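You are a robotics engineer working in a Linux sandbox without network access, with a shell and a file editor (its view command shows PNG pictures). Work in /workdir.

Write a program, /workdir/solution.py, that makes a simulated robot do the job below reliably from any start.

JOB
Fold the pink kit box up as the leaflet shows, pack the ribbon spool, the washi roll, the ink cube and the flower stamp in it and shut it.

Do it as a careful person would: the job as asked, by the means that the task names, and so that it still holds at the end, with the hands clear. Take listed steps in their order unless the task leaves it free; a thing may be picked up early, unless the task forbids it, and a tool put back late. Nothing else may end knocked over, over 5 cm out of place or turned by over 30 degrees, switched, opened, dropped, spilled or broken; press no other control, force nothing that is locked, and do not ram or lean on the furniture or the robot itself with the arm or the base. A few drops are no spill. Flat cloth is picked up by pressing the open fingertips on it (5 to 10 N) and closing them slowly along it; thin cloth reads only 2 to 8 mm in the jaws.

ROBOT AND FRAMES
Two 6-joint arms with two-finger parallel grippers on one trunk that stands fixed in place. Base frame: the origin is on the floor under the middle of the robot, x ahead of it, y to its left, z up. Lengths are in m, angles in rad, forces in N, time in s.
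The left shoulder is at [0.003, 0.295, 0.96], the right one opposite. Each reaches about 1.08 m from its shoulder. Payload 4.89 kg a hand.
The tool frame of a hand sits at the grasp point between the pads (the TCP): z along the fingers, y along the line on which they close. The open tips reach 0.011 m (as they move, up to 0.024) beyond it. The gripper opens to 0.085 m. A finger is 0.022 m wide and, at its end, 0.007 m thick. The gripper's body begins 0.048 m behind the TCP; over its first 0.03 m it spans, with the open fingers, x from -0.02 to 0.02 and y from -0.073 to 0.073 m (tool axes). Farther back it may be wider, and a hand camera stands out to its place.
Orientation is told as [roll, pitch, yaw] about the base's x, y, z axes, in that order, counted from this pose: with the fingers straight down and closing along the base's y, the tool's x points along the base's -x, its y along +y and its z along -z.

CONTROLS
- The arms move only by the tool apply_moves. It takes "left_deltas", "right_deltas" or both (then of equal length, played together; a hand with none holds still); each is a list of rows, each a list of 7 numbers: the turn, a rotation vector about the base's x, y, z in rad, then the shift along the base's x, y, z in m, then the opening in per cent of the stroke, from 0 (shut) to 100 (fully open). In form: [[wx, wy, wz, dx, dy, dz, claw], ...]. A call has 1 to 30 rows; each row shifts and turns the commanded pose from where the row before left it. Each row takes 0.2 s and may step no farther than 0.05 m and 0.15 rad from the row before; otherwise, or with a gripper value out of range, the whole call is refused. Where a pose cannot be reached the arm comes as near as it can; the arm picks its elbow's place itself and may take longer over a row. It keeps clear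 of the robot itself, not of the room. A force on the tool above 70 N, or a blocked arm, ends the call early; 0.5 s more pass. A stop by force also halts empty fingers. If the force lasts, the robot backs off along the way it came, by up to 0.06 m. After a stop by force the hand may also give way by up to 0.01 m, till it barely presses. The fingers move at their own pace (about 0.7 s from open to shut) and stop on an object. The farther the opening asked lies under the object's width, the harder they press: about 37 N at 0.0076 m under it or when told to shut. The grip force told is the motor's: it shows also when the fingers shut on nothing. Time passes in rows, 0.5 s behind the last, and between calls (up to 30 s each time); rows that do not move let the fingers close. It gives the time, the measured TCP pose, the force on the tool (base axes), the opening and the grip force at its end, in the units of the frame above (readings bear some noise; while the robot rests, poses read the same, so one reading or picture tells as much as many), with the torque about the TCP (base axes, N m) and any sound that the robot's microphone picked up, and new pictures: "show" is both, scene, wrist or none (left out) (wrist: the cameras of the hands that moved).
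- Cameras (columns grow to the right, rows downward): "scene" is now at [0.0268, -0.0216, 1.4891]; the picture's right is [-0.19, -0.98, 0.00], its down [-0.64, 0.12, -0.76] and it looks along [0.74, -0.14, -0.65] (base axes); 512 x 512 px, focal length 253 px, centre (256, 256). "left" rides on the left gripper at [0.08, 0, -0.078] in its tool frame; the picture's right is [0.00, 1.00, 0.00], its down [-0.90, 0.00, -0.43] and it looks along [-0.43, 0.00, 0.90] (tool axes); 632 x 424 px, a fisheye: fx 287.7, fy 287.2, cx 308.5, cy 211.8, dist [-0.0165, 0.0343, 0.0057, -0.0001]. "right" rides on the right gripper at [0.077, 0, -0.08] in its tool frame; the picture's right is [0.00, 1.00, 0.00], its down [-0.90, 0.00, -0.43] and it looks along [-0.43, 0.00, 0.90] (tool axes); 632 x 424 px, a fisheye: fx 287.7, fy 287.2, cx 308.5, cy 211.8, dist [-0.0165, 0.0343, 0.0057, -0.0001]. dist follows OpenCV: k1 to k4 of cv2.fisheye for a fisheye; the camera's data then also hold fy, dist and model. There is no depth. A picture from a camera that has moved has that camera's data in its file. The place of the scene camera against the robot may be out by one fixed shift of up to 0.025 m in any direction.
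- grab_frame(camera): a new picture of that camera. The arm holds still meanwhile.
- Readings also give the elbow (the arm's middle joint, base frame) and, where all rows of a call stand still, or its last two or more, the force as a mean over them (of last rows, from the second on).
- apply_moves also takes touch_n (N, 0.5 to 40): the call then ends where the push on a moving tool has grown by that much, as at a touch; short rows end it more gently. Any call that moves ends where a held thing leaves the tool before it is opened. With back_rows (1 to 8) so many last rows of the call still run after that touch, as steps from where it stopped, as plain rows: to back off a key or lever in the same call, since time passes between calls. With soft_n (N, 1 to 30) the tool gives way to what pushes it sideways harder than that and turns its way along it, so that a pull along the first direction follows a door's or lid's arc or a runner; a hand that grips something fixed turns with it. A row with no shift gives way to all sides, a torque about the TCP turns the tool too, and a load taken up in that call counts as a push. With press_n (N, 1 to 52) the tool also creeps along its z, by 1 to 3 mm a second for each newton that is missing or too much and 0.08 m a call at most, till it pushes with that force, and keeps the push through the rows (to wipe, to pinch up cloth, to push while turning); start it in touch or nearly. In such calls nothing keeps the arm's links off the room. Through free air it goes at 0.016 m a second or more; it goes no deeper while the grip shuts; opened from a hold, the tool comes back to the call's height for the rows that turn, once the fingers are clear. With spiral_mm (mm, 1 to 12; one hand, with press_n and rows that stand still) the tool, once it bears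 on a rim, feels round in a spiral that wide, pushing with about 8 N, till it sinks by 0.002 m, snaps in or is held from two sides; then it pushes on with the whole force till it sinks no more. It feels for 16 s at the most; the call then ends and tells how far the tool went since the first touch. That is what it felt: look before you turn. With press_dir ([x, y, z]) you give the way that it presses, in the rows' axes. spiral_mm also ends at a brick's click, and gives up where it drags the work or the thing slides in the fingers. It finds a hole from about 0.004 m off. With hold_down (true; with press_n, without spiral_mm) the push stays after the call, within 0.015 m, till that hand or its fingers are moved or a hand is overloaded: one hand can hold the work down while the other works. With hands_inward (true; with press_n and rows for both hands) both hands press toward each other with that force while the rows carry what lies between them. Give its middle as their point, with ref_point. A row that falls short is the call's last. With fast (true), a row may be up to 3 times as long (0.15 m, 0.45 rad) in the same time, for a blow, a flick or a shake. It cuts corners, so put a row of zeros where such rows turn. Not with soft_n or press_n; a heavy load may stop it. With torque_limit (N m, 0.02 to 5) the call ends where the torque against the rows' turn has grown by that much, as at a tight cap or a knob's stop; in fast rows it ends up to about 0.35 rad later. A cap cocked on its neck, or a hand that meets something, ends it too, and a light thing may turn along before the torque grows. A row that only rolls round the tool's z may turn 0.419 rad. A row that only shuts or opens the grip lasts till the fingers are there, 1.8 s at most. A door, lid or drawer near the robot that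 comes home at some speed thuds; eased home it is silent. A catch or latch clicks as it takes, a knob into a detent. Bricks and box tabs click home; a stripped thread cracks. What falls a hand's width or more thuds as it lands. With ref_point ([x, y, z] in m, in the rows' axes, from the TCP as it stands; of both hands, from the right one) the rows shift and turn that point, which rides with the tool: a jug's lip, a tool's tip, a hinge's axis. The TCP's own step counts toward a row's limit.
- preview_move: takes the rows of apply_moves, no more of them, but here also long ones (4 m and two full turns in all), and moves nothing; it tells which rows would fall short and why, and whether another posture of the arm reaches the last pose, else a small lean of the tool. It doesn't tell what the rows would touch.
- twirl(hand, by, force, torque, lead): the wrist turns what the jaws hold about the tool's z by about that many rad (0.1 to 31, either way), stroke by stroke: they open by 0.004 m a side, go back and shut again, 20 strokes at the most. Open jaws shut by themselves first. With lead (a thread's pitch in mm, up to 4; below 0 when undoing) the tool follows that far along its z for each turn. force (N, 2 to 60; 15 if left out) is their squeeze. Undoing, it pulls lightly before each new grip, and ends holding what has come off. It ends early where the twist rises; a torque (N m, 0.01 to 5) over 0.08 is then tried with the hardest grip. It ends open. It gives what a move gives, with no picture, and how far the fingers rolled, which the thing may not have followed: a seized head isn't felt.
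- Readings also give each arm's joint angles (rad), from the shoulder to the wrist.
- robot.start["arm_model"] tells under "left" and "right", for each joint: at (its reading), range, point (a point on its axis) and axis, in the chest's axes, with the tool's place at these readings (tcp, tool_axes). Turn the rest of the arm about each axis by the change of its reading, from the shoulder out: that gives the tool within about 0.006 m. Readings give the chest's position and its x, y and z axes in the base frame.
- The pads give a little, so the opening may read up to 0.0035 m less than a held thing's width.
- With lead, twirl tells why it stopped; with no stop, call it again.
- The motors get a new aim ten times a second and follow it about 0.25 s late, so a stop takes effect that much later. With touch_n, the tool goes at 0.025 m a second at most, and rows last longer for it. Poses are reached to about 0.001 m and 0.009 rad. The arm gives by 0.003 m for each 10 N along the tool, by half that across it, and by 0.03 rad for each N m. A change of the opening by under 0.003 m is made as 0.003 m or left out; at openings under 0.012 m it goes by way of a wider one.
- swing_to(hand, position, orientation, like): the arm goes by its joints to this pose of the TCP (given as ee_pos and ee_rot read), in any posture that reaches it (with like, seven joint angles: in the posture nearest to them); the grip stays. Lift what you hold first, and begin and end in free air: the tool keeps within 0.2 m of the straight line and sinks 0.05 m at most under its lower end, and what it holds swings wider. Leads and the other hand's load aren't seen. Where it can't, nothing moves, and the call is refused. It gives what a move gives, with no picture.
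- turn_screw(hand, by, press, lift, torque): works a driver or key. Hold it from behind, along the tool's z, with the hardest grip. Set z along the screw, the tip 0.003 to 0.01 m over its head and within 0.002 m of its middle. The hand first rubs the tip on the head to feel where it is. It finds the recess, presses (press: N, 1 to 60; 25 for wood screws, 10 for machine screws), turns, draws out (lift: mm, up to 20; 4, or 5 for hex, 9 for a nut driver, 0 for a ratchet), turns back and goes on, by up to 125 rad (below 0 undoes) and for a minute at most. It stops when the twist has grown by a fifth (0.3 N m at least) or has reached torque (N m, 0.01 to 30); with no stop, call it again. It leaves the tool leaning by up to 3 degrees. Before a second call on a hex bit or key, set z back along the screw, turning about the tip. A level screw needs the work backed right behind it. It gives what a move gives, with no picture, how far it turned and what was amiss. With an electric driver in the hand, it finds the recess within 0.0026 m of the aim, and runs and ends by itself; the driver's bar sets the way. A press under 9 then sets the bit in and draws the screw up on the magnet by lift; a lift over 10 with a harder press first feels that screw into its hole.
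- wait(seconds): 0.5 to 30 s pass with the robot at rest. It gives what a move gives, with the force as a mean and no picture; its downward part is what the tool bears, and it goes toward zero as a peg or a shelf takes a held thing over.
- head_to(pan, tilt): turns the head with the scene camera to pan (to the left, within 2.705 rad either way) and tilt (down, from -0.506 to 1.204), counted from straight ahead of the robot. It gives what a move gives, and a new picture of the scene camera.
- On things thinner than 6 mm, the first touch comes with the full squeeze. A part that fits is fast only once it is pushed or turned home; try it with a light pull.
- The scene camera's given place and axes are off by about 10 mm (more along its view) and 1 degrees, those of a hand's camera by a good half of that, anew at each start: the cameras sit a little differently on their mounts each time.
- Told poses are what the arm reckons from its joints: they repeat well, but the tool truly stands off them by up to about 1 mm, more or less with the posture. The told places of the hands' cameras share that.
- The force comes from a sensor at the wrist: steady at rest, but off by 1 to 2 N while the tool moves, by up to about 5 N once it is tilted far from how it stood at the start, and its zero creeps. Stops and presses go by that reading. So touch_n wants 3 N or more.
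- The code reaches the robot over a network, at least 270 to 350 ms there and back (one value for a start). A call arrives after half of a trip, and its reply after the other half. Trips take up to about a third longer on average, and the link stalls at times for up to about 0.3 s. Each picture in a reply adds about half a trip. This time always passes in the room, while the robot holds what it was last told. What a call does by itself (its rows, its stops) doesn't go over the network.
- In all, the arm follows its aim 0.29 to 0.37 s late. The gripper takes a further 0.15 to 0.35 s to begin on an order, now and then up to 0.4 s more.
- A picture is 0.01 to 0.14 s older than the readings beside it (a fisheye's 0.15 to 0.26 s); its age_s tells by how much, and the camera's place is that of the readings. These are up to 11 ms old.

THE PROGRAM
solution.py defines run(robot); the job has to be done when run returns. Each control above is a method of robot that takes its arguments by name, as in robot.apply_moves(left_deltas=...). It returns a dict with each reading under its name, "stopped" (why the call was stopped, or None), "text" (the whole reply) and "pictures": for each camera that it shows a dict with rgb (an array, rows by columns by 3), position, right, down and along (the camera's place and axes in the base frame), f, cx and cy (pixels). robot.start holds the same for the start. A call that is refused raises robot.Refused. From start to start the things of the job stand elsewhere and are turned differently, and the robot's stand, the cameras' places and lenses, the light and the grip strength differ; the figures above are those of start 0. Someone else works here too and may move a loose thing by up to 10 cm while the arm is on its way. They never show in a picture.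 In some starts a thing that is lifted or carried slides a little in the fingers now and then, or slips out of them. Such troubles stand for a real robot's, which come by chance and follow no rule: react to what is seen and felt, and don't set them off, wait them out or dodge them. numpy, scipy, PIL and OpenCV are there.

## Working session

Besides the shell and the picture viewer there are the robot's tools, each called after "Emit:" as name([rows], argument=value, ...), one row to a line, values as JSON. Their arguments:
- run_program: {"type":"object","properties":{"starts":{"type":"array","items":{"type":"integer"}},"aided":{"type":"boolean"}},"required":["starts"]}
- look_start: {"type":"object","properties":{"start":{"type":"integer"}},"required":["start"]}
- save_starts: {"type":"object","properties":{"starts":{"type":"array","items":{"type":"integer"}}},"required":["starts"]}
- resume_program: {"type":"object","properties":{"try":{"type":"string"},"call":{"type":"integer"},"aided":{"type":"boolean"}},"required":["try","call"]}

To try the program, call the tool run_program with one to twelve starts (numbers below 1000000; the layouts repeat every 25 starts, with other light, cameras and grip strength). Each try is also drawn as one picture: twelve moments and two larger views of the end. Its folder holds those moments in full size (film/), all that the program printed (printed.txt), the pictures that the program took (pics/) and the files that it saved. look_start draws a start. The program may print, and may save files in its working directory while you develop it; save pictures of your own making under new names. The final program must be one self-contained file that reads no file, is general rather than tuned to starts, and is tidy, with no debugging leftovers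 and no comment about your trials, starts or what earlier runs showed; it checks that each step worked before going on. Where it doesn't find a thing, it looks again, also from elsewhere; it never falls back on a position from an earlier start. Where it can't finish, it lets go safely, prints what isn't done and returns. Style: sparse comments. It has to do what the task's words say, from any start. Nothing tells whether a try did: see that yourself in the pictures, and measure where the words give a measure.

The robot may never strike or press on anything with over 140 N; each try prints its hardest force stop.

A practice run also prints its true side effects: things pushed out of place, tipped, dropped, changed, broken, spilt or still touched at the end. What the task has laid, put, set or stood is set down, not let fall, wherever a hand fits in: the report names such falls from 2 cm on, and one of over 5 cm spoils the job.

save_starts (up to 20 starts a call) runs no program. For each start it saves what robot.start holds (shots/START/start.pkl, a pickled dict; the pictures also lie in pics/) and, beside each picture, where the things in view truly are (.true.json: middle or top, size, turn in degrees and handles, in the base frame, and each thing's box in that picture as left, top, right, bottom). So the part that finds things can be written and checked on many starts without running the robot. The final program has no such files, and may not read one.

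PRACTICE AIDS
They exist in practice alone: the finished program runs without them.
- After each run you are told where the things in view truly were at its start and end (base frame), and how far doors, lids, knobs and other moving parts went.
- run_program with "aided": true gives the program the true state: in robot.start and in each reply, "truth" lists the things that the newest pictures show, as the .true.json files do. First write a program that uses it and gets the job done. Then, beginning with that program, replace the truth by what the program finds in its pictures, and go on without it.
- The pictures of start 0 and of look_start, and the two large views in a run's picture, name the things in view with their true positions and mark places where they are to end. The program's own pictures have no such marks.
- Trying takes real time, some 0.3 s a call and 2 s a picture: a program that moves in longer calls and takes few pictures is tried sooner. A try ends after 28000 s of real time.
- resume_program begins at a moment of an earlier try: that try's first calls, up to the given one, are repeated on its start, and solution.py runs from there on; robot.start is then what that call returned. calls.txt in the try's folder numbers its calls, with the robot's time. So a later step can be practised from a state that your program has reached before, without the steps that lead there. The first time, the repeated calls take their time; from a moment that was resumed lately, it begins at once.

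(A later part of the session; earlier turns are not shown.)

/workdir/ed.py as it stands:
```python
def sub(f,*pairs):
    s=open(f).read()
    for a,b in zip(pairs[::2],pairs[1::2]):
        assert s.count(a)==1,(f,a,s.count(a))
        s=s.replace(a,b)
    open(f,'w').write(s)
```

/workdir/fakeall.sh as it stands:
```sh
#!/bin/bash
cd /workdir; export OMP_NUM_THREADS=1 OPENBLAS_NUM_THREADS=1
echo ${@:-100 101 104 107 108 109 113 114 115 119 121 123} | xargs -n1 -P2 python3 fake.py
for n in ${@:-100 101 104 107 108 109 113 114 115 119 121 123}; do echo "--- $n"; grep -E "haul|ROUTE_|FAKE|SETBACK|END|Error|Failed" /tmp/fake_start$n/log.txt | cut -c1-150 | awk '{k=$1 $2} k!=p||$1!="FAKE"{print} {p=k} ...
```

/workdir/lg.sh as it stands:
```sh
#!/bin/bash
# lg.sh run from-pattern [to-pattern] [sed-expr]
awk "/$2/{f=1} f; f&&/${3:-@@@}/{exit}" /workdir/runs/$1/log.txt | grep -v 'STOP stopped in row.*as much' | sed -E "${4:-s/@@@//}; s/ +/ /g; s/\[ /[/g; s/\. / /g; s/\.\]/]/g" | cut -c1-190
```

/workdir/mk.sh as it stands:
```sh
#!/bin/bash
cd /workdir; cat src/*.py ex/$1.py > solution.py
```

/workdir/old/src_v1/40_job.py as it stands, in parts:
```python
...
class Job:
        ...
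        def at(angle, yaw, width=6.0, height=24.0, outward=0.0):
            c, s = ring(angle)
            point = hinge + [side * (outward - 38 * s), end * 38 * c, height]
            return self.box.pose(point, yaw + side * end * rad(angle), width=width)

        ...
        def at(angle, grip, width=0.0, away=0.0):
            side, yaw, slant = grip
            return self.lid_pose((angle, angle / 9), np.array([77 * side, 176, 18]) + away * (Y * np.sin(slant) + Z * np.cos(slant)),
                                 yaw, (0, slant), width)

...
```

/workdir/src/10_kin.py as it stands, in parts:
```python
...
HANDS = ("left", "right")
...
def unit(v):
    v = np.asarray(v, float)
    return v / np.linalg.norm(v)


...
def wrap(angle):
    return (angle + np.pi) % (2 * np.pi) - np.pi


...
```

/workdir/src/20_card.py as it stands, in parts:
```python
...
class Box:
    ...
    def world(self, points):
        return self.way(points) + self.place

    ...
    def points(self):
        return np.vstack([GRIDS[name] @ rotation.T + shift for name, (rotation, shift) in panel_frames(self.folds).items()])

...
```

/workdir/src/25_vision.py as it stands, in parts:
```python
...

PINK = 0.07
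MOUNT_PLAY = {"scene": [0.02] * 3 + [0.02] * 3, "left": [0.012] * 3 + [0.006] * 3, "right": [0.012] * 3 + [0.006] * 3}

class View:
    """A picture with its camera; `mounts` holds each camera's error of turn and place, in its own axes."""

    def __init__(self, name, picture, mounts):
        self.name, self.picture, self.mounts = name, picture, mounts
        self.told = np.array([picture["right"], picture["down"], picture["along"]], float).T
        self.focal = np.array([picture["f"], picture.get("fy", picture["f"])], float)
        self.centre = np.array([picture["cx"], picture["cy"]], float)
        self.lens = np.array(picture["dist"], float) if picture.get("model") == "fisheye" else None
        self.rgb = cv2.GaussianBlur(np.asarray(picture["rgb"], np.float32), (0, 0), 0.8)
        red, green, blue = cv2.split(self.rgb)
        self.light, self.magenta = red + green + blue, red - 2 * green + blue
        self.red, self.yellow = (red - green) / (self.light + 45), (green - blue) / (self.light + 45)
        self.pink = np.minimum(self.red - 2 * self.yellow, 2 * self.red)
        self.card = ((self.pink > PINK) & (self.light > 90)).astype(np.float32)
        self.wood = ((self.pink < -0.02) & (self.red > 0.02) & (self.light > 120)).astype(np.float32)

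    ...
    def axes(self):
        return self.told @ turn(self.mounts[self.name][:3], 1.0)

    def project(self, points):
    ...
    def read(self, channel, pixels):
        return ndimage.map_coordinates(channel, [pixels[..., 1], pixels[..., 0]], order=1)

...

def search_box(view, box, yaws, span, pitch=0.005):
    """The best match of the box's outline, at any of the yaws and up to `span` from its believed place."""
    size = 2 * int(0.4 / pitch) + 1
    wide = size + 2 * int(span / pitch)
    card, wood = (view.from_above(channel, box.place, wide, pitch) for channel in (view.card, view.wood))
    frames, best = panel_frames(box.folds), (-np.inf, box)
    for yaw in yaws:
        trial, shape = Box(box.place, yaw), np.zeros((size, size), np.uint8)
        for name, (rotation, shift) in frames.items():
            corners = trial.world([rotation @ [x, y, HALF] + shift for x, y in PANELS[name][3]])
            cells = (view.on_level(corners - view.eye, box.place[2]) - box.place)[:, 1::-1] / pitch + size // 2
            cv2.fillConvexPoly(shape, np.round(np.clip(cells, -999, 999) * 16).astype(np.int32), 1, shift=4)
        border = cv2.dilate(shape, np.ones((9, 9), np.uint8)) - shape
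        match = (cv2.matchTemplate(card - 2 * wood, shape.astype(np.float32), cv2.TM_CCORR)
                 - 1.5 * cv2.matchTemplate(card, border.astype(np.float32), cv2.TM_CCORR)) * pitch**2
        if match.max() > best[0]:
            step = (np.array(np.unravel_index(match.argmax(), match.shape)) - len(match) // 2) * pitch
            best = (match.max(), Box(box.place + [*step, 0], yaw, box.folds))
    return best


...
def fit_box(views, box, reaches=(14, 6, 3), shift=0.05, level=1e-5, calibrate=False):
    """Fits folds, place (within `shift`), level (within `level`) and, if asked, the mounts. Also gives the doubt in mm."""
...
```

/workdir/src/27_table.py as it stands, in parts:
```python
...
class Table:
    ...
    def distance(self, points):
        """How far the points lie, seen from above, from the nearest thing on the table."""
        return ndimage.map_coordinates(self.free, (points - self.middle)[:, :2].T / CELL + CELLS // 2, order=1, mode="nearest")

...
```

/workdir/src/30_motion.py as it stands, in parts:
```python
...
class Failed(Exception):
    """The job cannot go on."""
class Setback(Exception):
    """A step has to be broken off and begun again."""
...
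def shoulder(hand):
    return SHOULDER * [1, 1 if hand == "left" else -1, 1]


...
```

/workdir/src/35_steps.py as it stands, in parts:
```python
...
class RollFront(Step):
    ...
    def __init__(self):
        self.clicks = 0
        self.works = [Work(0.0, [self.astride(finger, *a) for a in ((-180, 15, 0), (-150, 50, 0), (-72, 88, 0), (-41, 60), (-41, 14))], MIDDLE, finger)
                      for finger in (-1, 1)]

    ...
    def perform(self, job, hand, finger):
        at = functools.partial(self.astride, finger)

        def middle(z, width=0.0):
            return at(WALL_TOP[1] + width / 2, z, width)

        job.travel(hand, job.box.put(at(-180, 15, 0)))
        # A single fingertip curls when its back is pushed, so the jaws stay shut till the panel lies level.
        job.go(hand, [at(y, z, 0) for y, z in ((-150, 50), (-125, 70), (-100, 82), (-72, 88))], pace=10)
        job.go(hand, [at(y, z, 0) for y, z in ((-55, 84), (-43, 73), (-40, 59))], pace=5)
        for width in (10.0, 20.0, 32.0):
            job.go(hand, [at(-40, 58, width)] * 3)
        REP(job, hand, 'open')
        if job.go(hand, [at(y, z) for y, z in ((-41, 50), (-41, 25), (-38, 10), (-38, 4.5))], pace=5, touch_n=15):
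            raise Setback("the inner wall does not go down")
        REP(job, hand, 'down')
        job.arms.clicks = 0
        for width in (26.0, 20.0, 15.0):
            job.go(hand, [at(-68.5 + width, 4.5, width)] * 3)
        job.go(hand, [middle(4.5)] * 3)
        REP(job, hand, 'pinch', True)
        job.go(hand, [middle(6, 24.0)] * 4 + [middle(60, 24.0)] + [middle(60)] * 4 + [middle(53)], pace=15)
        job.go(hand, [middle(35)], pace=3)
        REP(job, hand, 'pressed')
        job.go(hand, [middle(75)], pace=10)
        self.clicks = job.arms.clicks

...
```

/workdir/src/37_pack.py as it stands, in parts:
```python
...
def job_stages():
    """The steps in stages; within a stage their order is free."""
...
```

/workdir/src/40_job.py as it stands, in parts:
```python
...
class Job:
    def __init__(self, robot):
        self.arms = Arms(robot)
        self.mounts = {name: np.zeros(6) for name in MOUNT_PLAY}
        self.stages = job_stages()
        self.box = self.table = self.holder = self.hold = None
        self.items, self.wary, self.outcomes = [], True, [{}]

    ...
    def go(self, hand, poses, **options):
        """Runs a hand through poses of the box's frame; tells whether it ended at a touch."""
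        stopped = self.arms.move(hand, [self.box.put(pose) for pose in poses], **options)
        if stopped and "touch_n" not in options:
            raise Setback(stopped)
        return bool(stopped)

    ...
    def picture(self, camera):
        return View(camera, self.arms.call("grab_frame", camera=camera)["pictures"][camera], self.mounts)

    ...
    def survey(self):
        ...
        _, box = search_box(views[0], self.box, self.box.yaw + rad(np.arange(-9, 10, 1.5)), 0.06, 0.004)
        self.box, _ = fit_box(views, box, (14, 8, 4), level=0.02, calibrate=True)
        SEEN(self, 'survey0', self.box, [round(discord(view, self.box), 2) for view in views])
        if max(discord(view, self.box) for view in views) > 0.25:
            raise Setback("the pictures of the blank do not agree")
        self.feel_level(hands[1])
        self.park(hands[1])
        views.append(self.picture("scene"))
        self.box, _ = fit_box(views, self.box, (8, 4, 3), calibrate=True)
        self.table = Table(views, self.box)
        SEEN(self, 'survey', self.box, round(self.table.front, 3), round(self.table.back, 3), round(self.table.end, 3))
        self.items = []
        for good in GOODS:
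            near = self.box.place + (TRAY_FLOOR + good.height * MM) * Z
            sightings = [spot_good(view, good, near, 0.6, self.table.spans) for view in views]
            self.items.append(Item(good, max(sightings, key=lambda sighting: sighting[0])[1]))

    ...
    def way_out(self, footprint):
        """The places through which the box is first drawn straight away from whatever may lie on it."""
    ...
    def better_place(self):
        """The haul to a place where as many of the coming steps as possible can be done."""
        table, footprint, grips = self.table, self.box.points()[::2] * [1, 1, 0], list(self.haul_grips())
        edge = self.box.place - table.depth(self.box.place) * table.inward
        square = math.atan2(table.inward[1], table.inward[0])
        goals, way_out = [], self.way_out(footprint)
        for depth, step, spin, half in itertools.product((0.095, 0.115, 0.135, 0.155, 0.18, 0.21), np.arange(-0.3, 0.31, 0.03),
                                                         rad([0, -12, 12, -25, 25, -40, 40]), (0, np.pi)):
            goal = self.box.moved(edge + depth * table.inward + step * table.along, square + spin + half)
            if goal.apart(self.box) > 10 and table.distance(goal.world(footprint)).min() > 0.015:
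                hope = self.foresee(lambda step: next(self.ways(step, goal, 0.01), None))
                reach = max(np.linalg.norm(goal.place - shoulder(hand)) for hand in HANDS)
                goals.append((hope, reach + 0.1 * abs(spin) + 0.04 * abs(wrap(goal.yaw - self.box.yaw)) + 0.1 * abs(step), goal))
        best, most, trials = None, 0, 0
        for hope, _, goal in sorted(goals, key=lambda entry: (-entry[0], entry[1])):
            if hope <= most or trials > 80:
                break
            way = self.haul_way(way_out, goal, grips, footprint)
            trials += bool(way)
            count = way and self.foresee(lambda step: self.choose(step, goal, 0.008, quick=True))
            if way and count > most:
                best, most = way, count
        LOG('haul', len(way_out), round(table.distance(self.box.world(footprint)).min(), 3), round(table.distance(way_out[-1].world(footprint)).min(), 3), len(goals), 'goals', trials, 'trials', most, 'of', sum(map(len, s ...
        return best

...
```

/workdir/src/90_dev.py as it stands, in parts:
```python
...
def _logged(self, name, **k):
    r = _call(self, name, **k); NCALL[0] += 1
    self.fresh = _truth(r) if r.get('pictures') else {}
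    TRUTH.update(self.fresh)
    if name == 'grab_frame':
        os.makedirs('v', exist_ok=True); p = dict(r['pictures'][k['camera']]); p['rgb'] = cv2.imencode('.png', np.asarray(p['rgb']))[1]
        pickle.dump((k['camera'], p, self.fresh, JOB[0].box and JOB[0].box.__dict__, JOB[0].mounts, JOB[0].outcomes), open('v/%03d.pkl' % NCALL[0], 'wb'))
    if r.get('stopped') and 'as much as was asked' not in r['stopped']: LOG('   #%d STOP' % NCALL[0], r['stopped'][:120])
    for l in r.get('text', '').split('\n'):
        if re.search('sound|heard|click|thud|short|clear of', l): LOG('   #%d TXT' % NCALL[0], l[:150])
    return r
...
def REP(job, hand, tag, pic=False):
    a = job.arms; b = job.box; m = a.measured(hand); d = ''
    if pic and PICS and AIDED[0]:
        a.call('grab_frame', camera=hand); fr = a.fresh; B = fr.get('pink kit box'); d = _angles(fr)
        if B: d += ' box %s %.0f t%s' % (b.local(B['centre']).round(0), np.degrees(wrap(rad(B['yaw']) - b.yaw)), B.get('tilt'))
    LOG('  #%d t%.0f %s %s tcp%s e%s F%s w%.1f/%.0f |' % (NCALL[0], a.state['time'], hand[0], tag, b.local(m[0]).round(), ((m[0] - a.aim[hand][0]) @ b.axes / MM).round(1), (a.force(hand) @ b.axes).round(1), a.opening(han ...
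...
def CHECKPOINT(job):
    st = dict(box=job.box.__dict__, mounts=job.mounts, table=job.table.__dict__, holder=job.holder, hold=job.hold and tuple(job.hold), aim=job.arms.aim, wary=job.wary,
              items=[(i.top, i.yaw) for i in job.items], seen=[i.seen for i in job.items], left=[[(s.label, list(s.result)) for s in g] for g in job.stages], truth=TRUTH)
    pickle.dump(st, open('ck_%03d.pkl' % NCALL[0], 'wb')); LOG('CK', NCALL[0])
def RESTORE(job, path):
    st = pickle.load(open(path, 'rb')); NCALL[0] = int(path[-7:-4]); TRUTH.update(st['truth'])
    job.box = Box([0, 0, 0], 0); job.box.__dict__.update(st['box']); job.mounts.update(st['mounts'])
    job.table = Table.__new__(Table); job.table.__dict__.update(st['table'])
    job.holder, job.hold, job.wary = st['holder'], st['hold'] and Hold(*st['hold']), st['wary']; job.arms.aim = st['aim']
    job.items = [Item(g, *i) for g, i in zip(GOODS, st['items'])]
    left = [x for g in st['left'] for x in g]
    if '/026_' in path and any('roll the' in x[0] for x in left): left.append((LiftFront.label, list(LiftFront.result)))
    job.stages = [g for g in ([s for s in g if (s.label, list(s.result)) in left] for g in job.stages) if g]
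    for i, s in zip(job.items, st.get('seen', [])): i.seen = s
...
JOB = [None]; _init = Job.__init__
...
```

View /workdir/v.png

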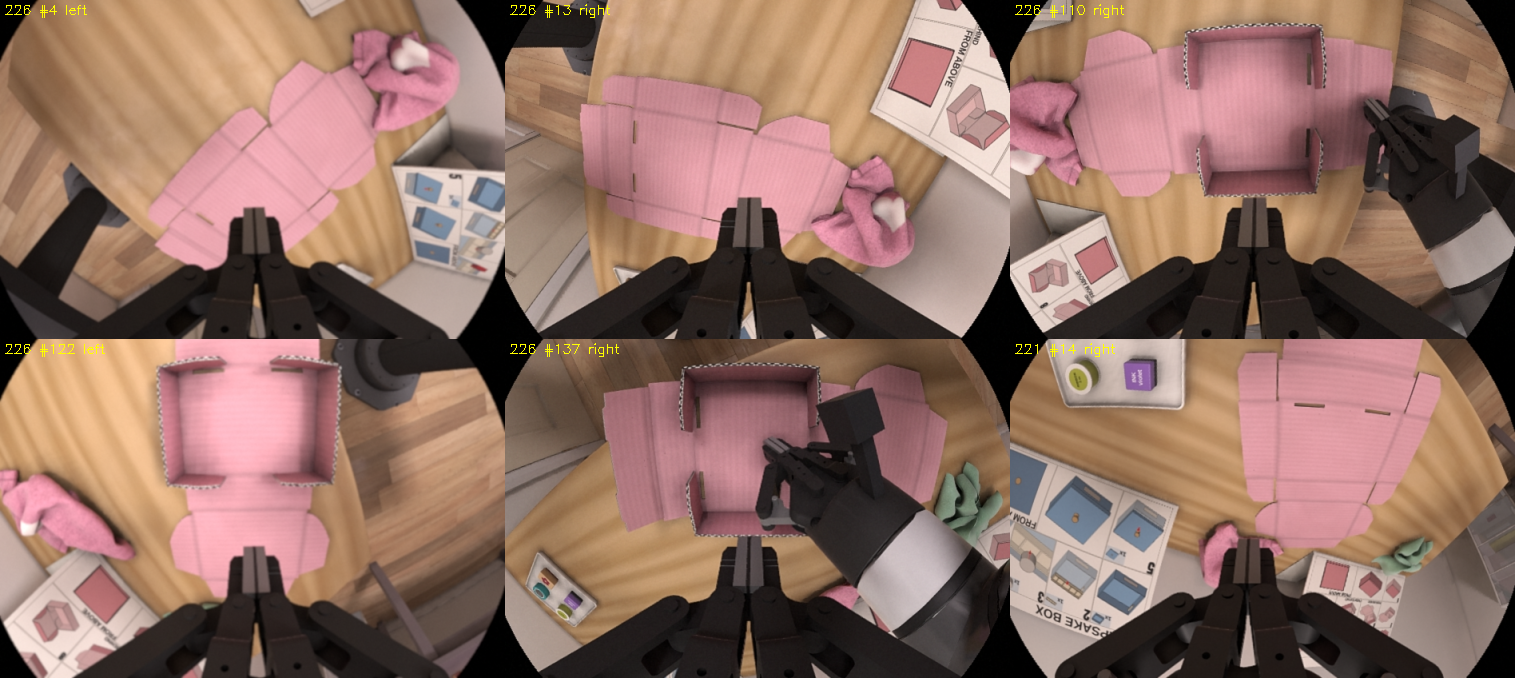

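```bash
cd /workdir && python3 - <<'E'
from ed import sub
sub('src/40_job.py','''        goals, way_out = [], self.way_out(footprint)
''','''        goals, way_out = [], self.way_out(footprint)
        corner, away = footprint[table.distance(self.box.world(footprint)).argmin()], way_out[-1].place - self.box.place
''',
'''                reach = max(np.linalg.norm(goal.place - shoulder(hand)) for hand in HANDS)
                goals.append((hope, reach + 0.1 * abs(spin) + 0.04 * abs(wrap(goal.yaw - self.box.yaw)) + 0.1 * abs(step), goal))
''','''                cost = max(np.linalg.norm(goal.place - shoulder(hand)) for hand in HANDS) + 0.1 * (abs(spin) + abs(step))
                cost += 0.04 * abs(wrap(goal.yaw - self.box.yaw)) - 5 * away @ unit(goal.world(corner) - self.box.world(corner))
                goals.append((hope, cost, goal))
''',
'''        self.stages = job_stages()
''','''        self.tints = dict.fromkeys(MOUNT_PLAY, 1.0)
        self.stages = job_stages()
''',
'''["pictures"][camera], self.mounts)''','''["pictures"][camera], self.mounts, self.tints[camera])''',
'''        self.box, _ = fit_box(views, self.box, (8, 4, 3), calibrate=True)
''','''        for name in self.tints:
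            self.tints[name] *= np.median([card_tint(view, self.box) for view in views if view.name == name])
        views = [View(view.name, view.picture, self.mounts, self.tints[view.name]) for view in views]
        self.box, _ = fit_box(views, self.box, (8, 4, 3), calibrate=True)
''',
"round(self.table.end, 3))","round(self.table.end, 3), np.round(list(self.tints.values()), 2))")
sub('src/25_vision.py','''    """A picture with its camera; `mounts` holds each camera's error of turn and place, in its own axes."""

    def __init__(self, name, picture, mounts):''','''    """A picture with its camera; `mounts` holds each camera's error of turn and place, `tint` is its blue cast."""

    def __init__(self, name, picture, mounts, tint=1.0):''',
'''        self.rgb = cv2.GaussianBlur(np.asarray(picture["rgb"], np.float32), (0, 0), 0.8)
        red, green, blue = cv2.split(self.rgb)
''','''        rgb = cv2.GaussianBlur(np.asarray(picture["rgb"], np.float32), (0, 0), 0.8)
        glare = np.clip((rgb[..., 0] - 235) / 20, 0, 1)
        self.rgb = rgb * np.float32([tint, 1, 1 / tint])
        red, green, blue = cv2.split(self.rgb)
''',
'''        self.pink = np.minimum(self.red - 2 * self.yellow, 2 * self.red)
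''','''        self.pink = np.minimum(self.red - 2 * self.yellow, 2 * self.red)
        self.pink += 0.6 * glare * np.maximum(self.pink, 0)
''',
'''def search_box(''','''def card_tint(view, box):
    """How much bluer than it truly is the flat card looks in the picture."""
    pixels = view.project(box.world(box.points()))
    pixels = pixels[view.read(view.card, pixels) > 0.5]
    ratios = view.read(view.rgb[..., 2], pixels) / view.read(view.rgb[..., 1], pixels)
    return np.median(ratios) / CARD_BLUE if len(pixels) > 50 else 1.0


def search_box(''',
"PINK = 0.07\n","PINK, CARD_BLUE = 0.07, 1.055\n")
sub('src/35_steps.py','''((-150, 50), (-125, 70), (-100, 82), (-72, 88))''','''((-150, 50), (-125, 68), (-100, 76), (-78, 78))''',
'''((-55, 84), (-43, 73), (-40, 59))''','''((-62, 75), (-50, 68), (-41, 58))''',
'''        for width in (10.0, 20.0, 32.0):
            job.go(hand, [at(-40, 58, width)] * 3)''','''        for width in (10.0, 20.0, 32.0, 46.0):
            job.go(hand, [at(-41, 58, width)] * 3)''',
'''        if job.go(hand, [at(y, z) for y, z in ((-41, 50), (-41, 25), (-38, 10), (-38, 4.5))], pace=5, touch_n=15):
            raise Setback("the inner wall does not go down")
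        REP(job, hand, 'down')
''','''        jammed = job.go(hand, [at(-41, 36, 46.0)], pace=5, touch_n=15)
        REP(job, hand, 'astride', True)
        if not jammed:
            job.go(hand, [at(-41, 36, 39.0)] * 3 + [at(-41, 36)] * 3)
        if jammed or job.go(hand, [at(y, z) for y, z in ((-41, 25), (-38, 10), (-38, 4.5))], pace=5, touch_n=15):
            REP(job, hand, 'jam', True)
            raise Setback("the inner wall does not go down")
        REP(job, hand, 'down')
''',
"        REP(job, hand, 'open')\n","        REP(job, hand, 'open', True)\n",
"(-72, 88, 0), (-41, 60), (-41, 14))","(-78, 78, 0), (-41, 58, 46.0), (-41, 14))")
sub('src/90_dev.py',"mounts=job.mounts,","mounts=job.mounts, tints=job.tints,","job.mounts.update(st['mounts'])","job.mounts.update(st['mounts']); job.tints.update(st.get('tints', {}))",
"JOB[0].mounts, JOB[0].outcomes)","JOB[0].mounts, JOB[0].outcomes)")
E
cat > ex/g2.py <<'E'
RESUME={211:('029',125),226:('029',110),219:('029',130)}
_att=Job.attempt
def att(self,step,plan):
    r=_att(self,step,plan)
    if isinstance(step,RollFront): raise Failed('enough')
    return r
Job.attempt=att
E
./mk.sh dbg; ./fakeall.sh 101 104 108 114 115 121 2>&1 | cut -c1-200; grep -E '^CK' runs/029_start226/log.txt runs/029_start219/log.txt | cut -d: -f2 | tr '\n' ' '
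```

```text
--- 101
haul 7 0.008 0.052 713 goals 1 trials 9 of 9 ('left', array([0.696, 0.002, 0.74 ]), -168, -86)
END t715 calls 0 cpu 32 left 0 | 
--- 104
haul 7 0.01 0.052 584 goals 20 trials 10 of 10 ('left', array([0.69 , 0.257, 0.74 ]), 20, 73)
END t704 calls 0 cpu 38 left 0 | 
--- 108
haul 7 0.011 0.046 295 goals 1 trials 14 of 14 ('left', array([0.694, 0.009, 0.74 ]), -156, 13)
END t695 calls 0 cpu 32 left 0 | 
--- 114
haul 7 0.003 0.046 405 goals 1 trials 14 of 14 ('left', array([0.744, 0.056, 0.74 ]), -13, -16)
END t689 calls 0 cpu 31 left 0 | 
--- 115
haul 7 0.012 0.055 701 goals 1 trials 9 of 9 ('right', array([0.735, 0.003, 0.74 ]), 0, -107)
END t747 calls 0 cpu 29 left 0 | 
--- 121
haul 7 0.004 0.044 423 goals 1 trials 10 of 10 ('left', array([ 0.675, -0.007,  0.74 ]), -25, 35)
END t702 calls 0 cpu 29 left 0 | 
CK 26 CK 40 CK 58 CK 75 CK 91 CK 103 CK 110 CK 122 CK 137 CK 152 CK 168 CK 185 CK 203 CK 221 CK 26 CK 43 CK 61 CK 75 CK 82 CK 95 CK 102 CK 117 CK 130 CK 147 CK 165 CK 183 CK 200 
```

```bash
cd /workdir && ./mk.sh g2
```

```text
(no output)
```

Emit:
resume_program(try="029_start226", call=110, aided=true)

```text
start 226: the program ran to its end; ended at 469 s after 55 calls; force stops 0; side effects: none; picture: runs/030_start226/film.png
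truly, at the start (base frame, m): pink kit box middle [0.742, -0.148, 0.742], turned -82.0 degrees; ribbon spool middle [0.8, -0.561, 0.754], turned -162.0 degrees; pink kit box inside top [0.744, -0.148, 0.743], turned -82.0 degrees; washi roll middle [0.726, -0.581, 0.752], turned -162.0 degrees; ink cube middle [0.777, -0.478, 0.754], turned -167.0 degrees; flower stamp middle [0.706, -0.498, 0.754], turned -167.0 degrees; goods tray middle [0.752, -0.53, 0.746], turned -165.0 degrees; pink kit box right front ear middle [0.665, -0.265, 0.742], turned to -0.0 degrees (shut 90.0, open 0.0); pink kit box inner wall middle [0.598, -0.168, 0.742], turned to 0.0 degrees (shut 90.0, open 0.0); pink kit box left front ear middle [0.636, -0.056, 0.742], turned to -0.0 degrees (shut 90.0, open 0.0); pink kit box wall top middle [0.625, -0.164, 0.742], turned to 0.0 degrees (shut 90.0, open 0.0); pink kit box front wall middle [0.652, -0.16, 0.742], turned to -0.0 degrees (shut 90.0, open 0.0); pink kit box right side middle [0.756, -0.253, 0.742], turned to -0.0 degrees (shut 90.0, open 0.0); pink kit box left side middle [0.728, -0.043, 0.742], turned to 0.0 degrees (shut 90.0, open 0.0)
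truly, at the end (base frame, m): pink kit box middle [0.695, 0.004, 0.741], turned -168.0 degrees; ribbon spool middle [0.8, -0.561, 0.754], turned -162.0 degrees; pink kit box inside top [0.695, 0.002, 0.743], turned -168.0 degrees; washi roll middle [0.726, -0.581, 0.752], turned -162.0 degrees; ink cube middle [0.777, -0.478, 0.754], turned -167.0 degrees; flower stamp middle [0.706, -0.498, 0.754], turned -167.0 degrees; pink kit box right lid wing middle [0.64, -0.191, 0.742], turned to 0.6 degrees (shut 90.0, open 0.0); pink kit box right back ear middle [0.655, -0.071, 0.766], turned to 86.1 degrees (shut 90.0, open 0.0); pink kit box wall top middle [0.682, 0.066, 0.79], turned to 89.5 degrees (shut 90.0, open 0.0); pink kit box lid flap middle [0.749, -0.247, 0.742], turned to 1.2 degrees (shut 90.0, open 0.0); pink kit box lid middle [0.732, -0.168, 0.742], turned to -0.1 degrees (shut 90.0, open 0.0); pink kit box front wall middle [0.681, 0.069, 0.766], turned to 89.4 degrees (shut 90.0, open 0.0); pink kit box inner wall middle [0.682, 0.062, 0.766], turned to 89.7 degrees (shut 90.0, open 0.0); pink kit box right side middle [0.615, -0.013, 0.766], turned to 89.2 degrees (shut 90.0, open 0.0); pink kit box back wall middle [0.714, -0.085, 0.742], turned to 0.0 degrees (shut 90.0, open 0.0); pink kit box left back ear middle [0.762, -0.047, 0.766], turned to 89.0 degrees (shut 90.0, open 0.0)
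truly, parts that move: pink kit box right front ear turns from 90 (shut) to 0 (open) degrees: -0 at the start, -9.4 to 149.2 on the way, 89.6 at the end; pink kit box inner wall turns from 90 (shut) to 0 (open) degrees: 0 at the start, 0 to 109.9 on the way, 89.7 at the end; pink kit box left front ear turns from 90 (shut) to 0 (open) degrees: -0 at the start, -6.5 to 149.5 on the way, 89.6 at the end; pink kit box wall top turns from 90 (shut) to 0 (open) degrees: 0 at the start, -0.3 to 98.4 on the way, 89.5 at the end; pink kit box front wall turns from 90 (shut) to 0 (open) degrees: -0 at the start, -8.6 to 91.5 on the way, 89.4 at the end; pink kit box right side turns from 90 (shut) to 0 (open) degrees: -0 at the start, -0 to 139 on the way, 89.2 at the end; pink kit box left side turns from 90 (shut) to 0 (open) degrees: 0 at the start, 0 to 137.7 on the way, 89.2 at the end; pink kit box right back ear turns from 90 (shut) to 0 (open) degrees: 0 at the start, -9.4 to 147.4 on the way, 86.1 at the end
Stopped: enough. Not done: roll the front wall over and lock its tabs; fold a wing of the lid; fold a wing of the lid; fold the lid's flap; lift the lid off the table; raise the back wall; pack the goods; tuck the flap in and shut the lid.
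```

```bash
cd /workdir; ./lg.sh 030_start226 'haul' Traceback 's/Lbe=[0-9]+ Lfe.*Rs=[0-9]+//; s/ box \[.*//; s/ fit .*true/ true/' | grep -vE 'confirm|hold| in |touch|CK' | cut -c1-140; ls runs/030_start226/v | tr '\n' ' '
```

```text
haul 7 0.006 0.05 705 goals 1 trials 9 of 9 ('left', array([0.695, 0.004, 0.74 ]), -168, -86)
 #116 t347 l pinched tcp[-90 -1 47] e[0.2 -0.7 -0.3] F[0.1 0.3 0.9] w2.9/34 | fr=-1 in=1 
 #119 t360 l hauled tcp[-163 59 48] e[-0.4 -0.8 0.4] F[0.8 -0 0.3] w2.9/33 | fr=-1 in=1 
 #122 locate left [0.693 0.005] -167.7 err[0.9 0.1] 0.3 z-0.1 doubt 1.1 discord 0.00 [2] n133 true 
== t366 lift the front wall left 0.0003 ((0, 25, 2.8), array([2.09, 0.55, 0.7 ]))
 #134 t400 l arc tcp[-0 -82 99] e[-0.5 -0.6 0.3] F[0.5 -3.2 1.6] w60.5/2 | 
 #138 locate left [0.694 0.004] -167.7 err[0.9 0.1] 0.3 z-0.1 doubt 0.9 discord 0.00 [1 47] n145 true fr=28 top=25
== t408 roll the front wall over and lock its tabs left 0.0082 ((0, 25, 2.8), array([2.09, 0.55, 0.7 ]))
 #146 t429 l open tcp[-0 -63 82] e[-0 0.6 1.9] F[-1.2 -0.3 3.4] w46.4/0 | fr=91 in=10 top=61
 #148 t432 l astride tcp[-0 -63 61] e[-0.3 0.8 3.5] F[0.6 1.1 7.5] w46.7/2 | fr=91 in=14 top=98
 #150 t437 l down tcp[0 -54 30] e[0.2 0.2 1.4] F[-1.4 2.1 3.3] w32.3/1 | 
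 #156 t447 l pinch tcp[-0 -64 31] e[-0.3 -0.3 2.2] F[-0.4 1.1 2.9] w9.1/13 | fr=90 in=110 top=70
 #158 TXT heard: click, click
 #158 t454 l pressed tcp[-1 -62 74] e[-0.5 1.3 14.7] F[4.1 -0.3 29.1] w0.0/29 | 
 #161 locate left [0.695 0.004] -167.9 err[-0.2 0.2] 0.1 z-0.1 doubt 1.1 discord 0.00 [14 752 783 439 452 726] n142 true fr=89 in=90 top=90
Traceback (most recent call last):
114.pkl 116.pkl 119.pkl 122.pkl 125.pkl 128.pkl 138.pkl 146.pkl 148.pkl 156.pkl 161.pkl 165.pkl 
```

```bash
cd /workdir && ls && wc -l src/*.py && cat mk.sh && ls runs | tail -30
```

```text
all_scene.png
cam.py
ed.py
ex
fake.py
fakeall.sh
geom.py
lg.sh
lib0.py
log.txt
mk.sh
mont.py
old
pics
runs
sh.sh
shots
shots.py
solution.py
src
start0
sumstarts.py
t1.py
t2.py
t3.py
t4.py
tv.py
v.png
v2.png
  138 src/10_kin.py
  128 src/20_card.py
  195 src/25_vision.py
   74 src/27_table.py
   44 src/28_goods.py
  170 src/30_motion.py
  353 src/35_steps.py
  154 src/37_pack.py
  482 src/40_job.py
   71 src/90_dev.py
 1809 total
#!/bin/bash
cd /workdir; cat src/*.py ex/$1.py > solution.py
025_start204
025_start209
025_start214
026_start201
026_start202
026_start203
026_start205
026_start206
026_start207
026_start208
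026_start210
026_start213
026_start215
026_start217
026_start223
027_start206
028_start206
029_start211
029_start212
029_start216
029_start218
029_start219
029_start220
029_start221
029_start222
029_start224
029_start226
029_start232
029_start240
030_start226
```

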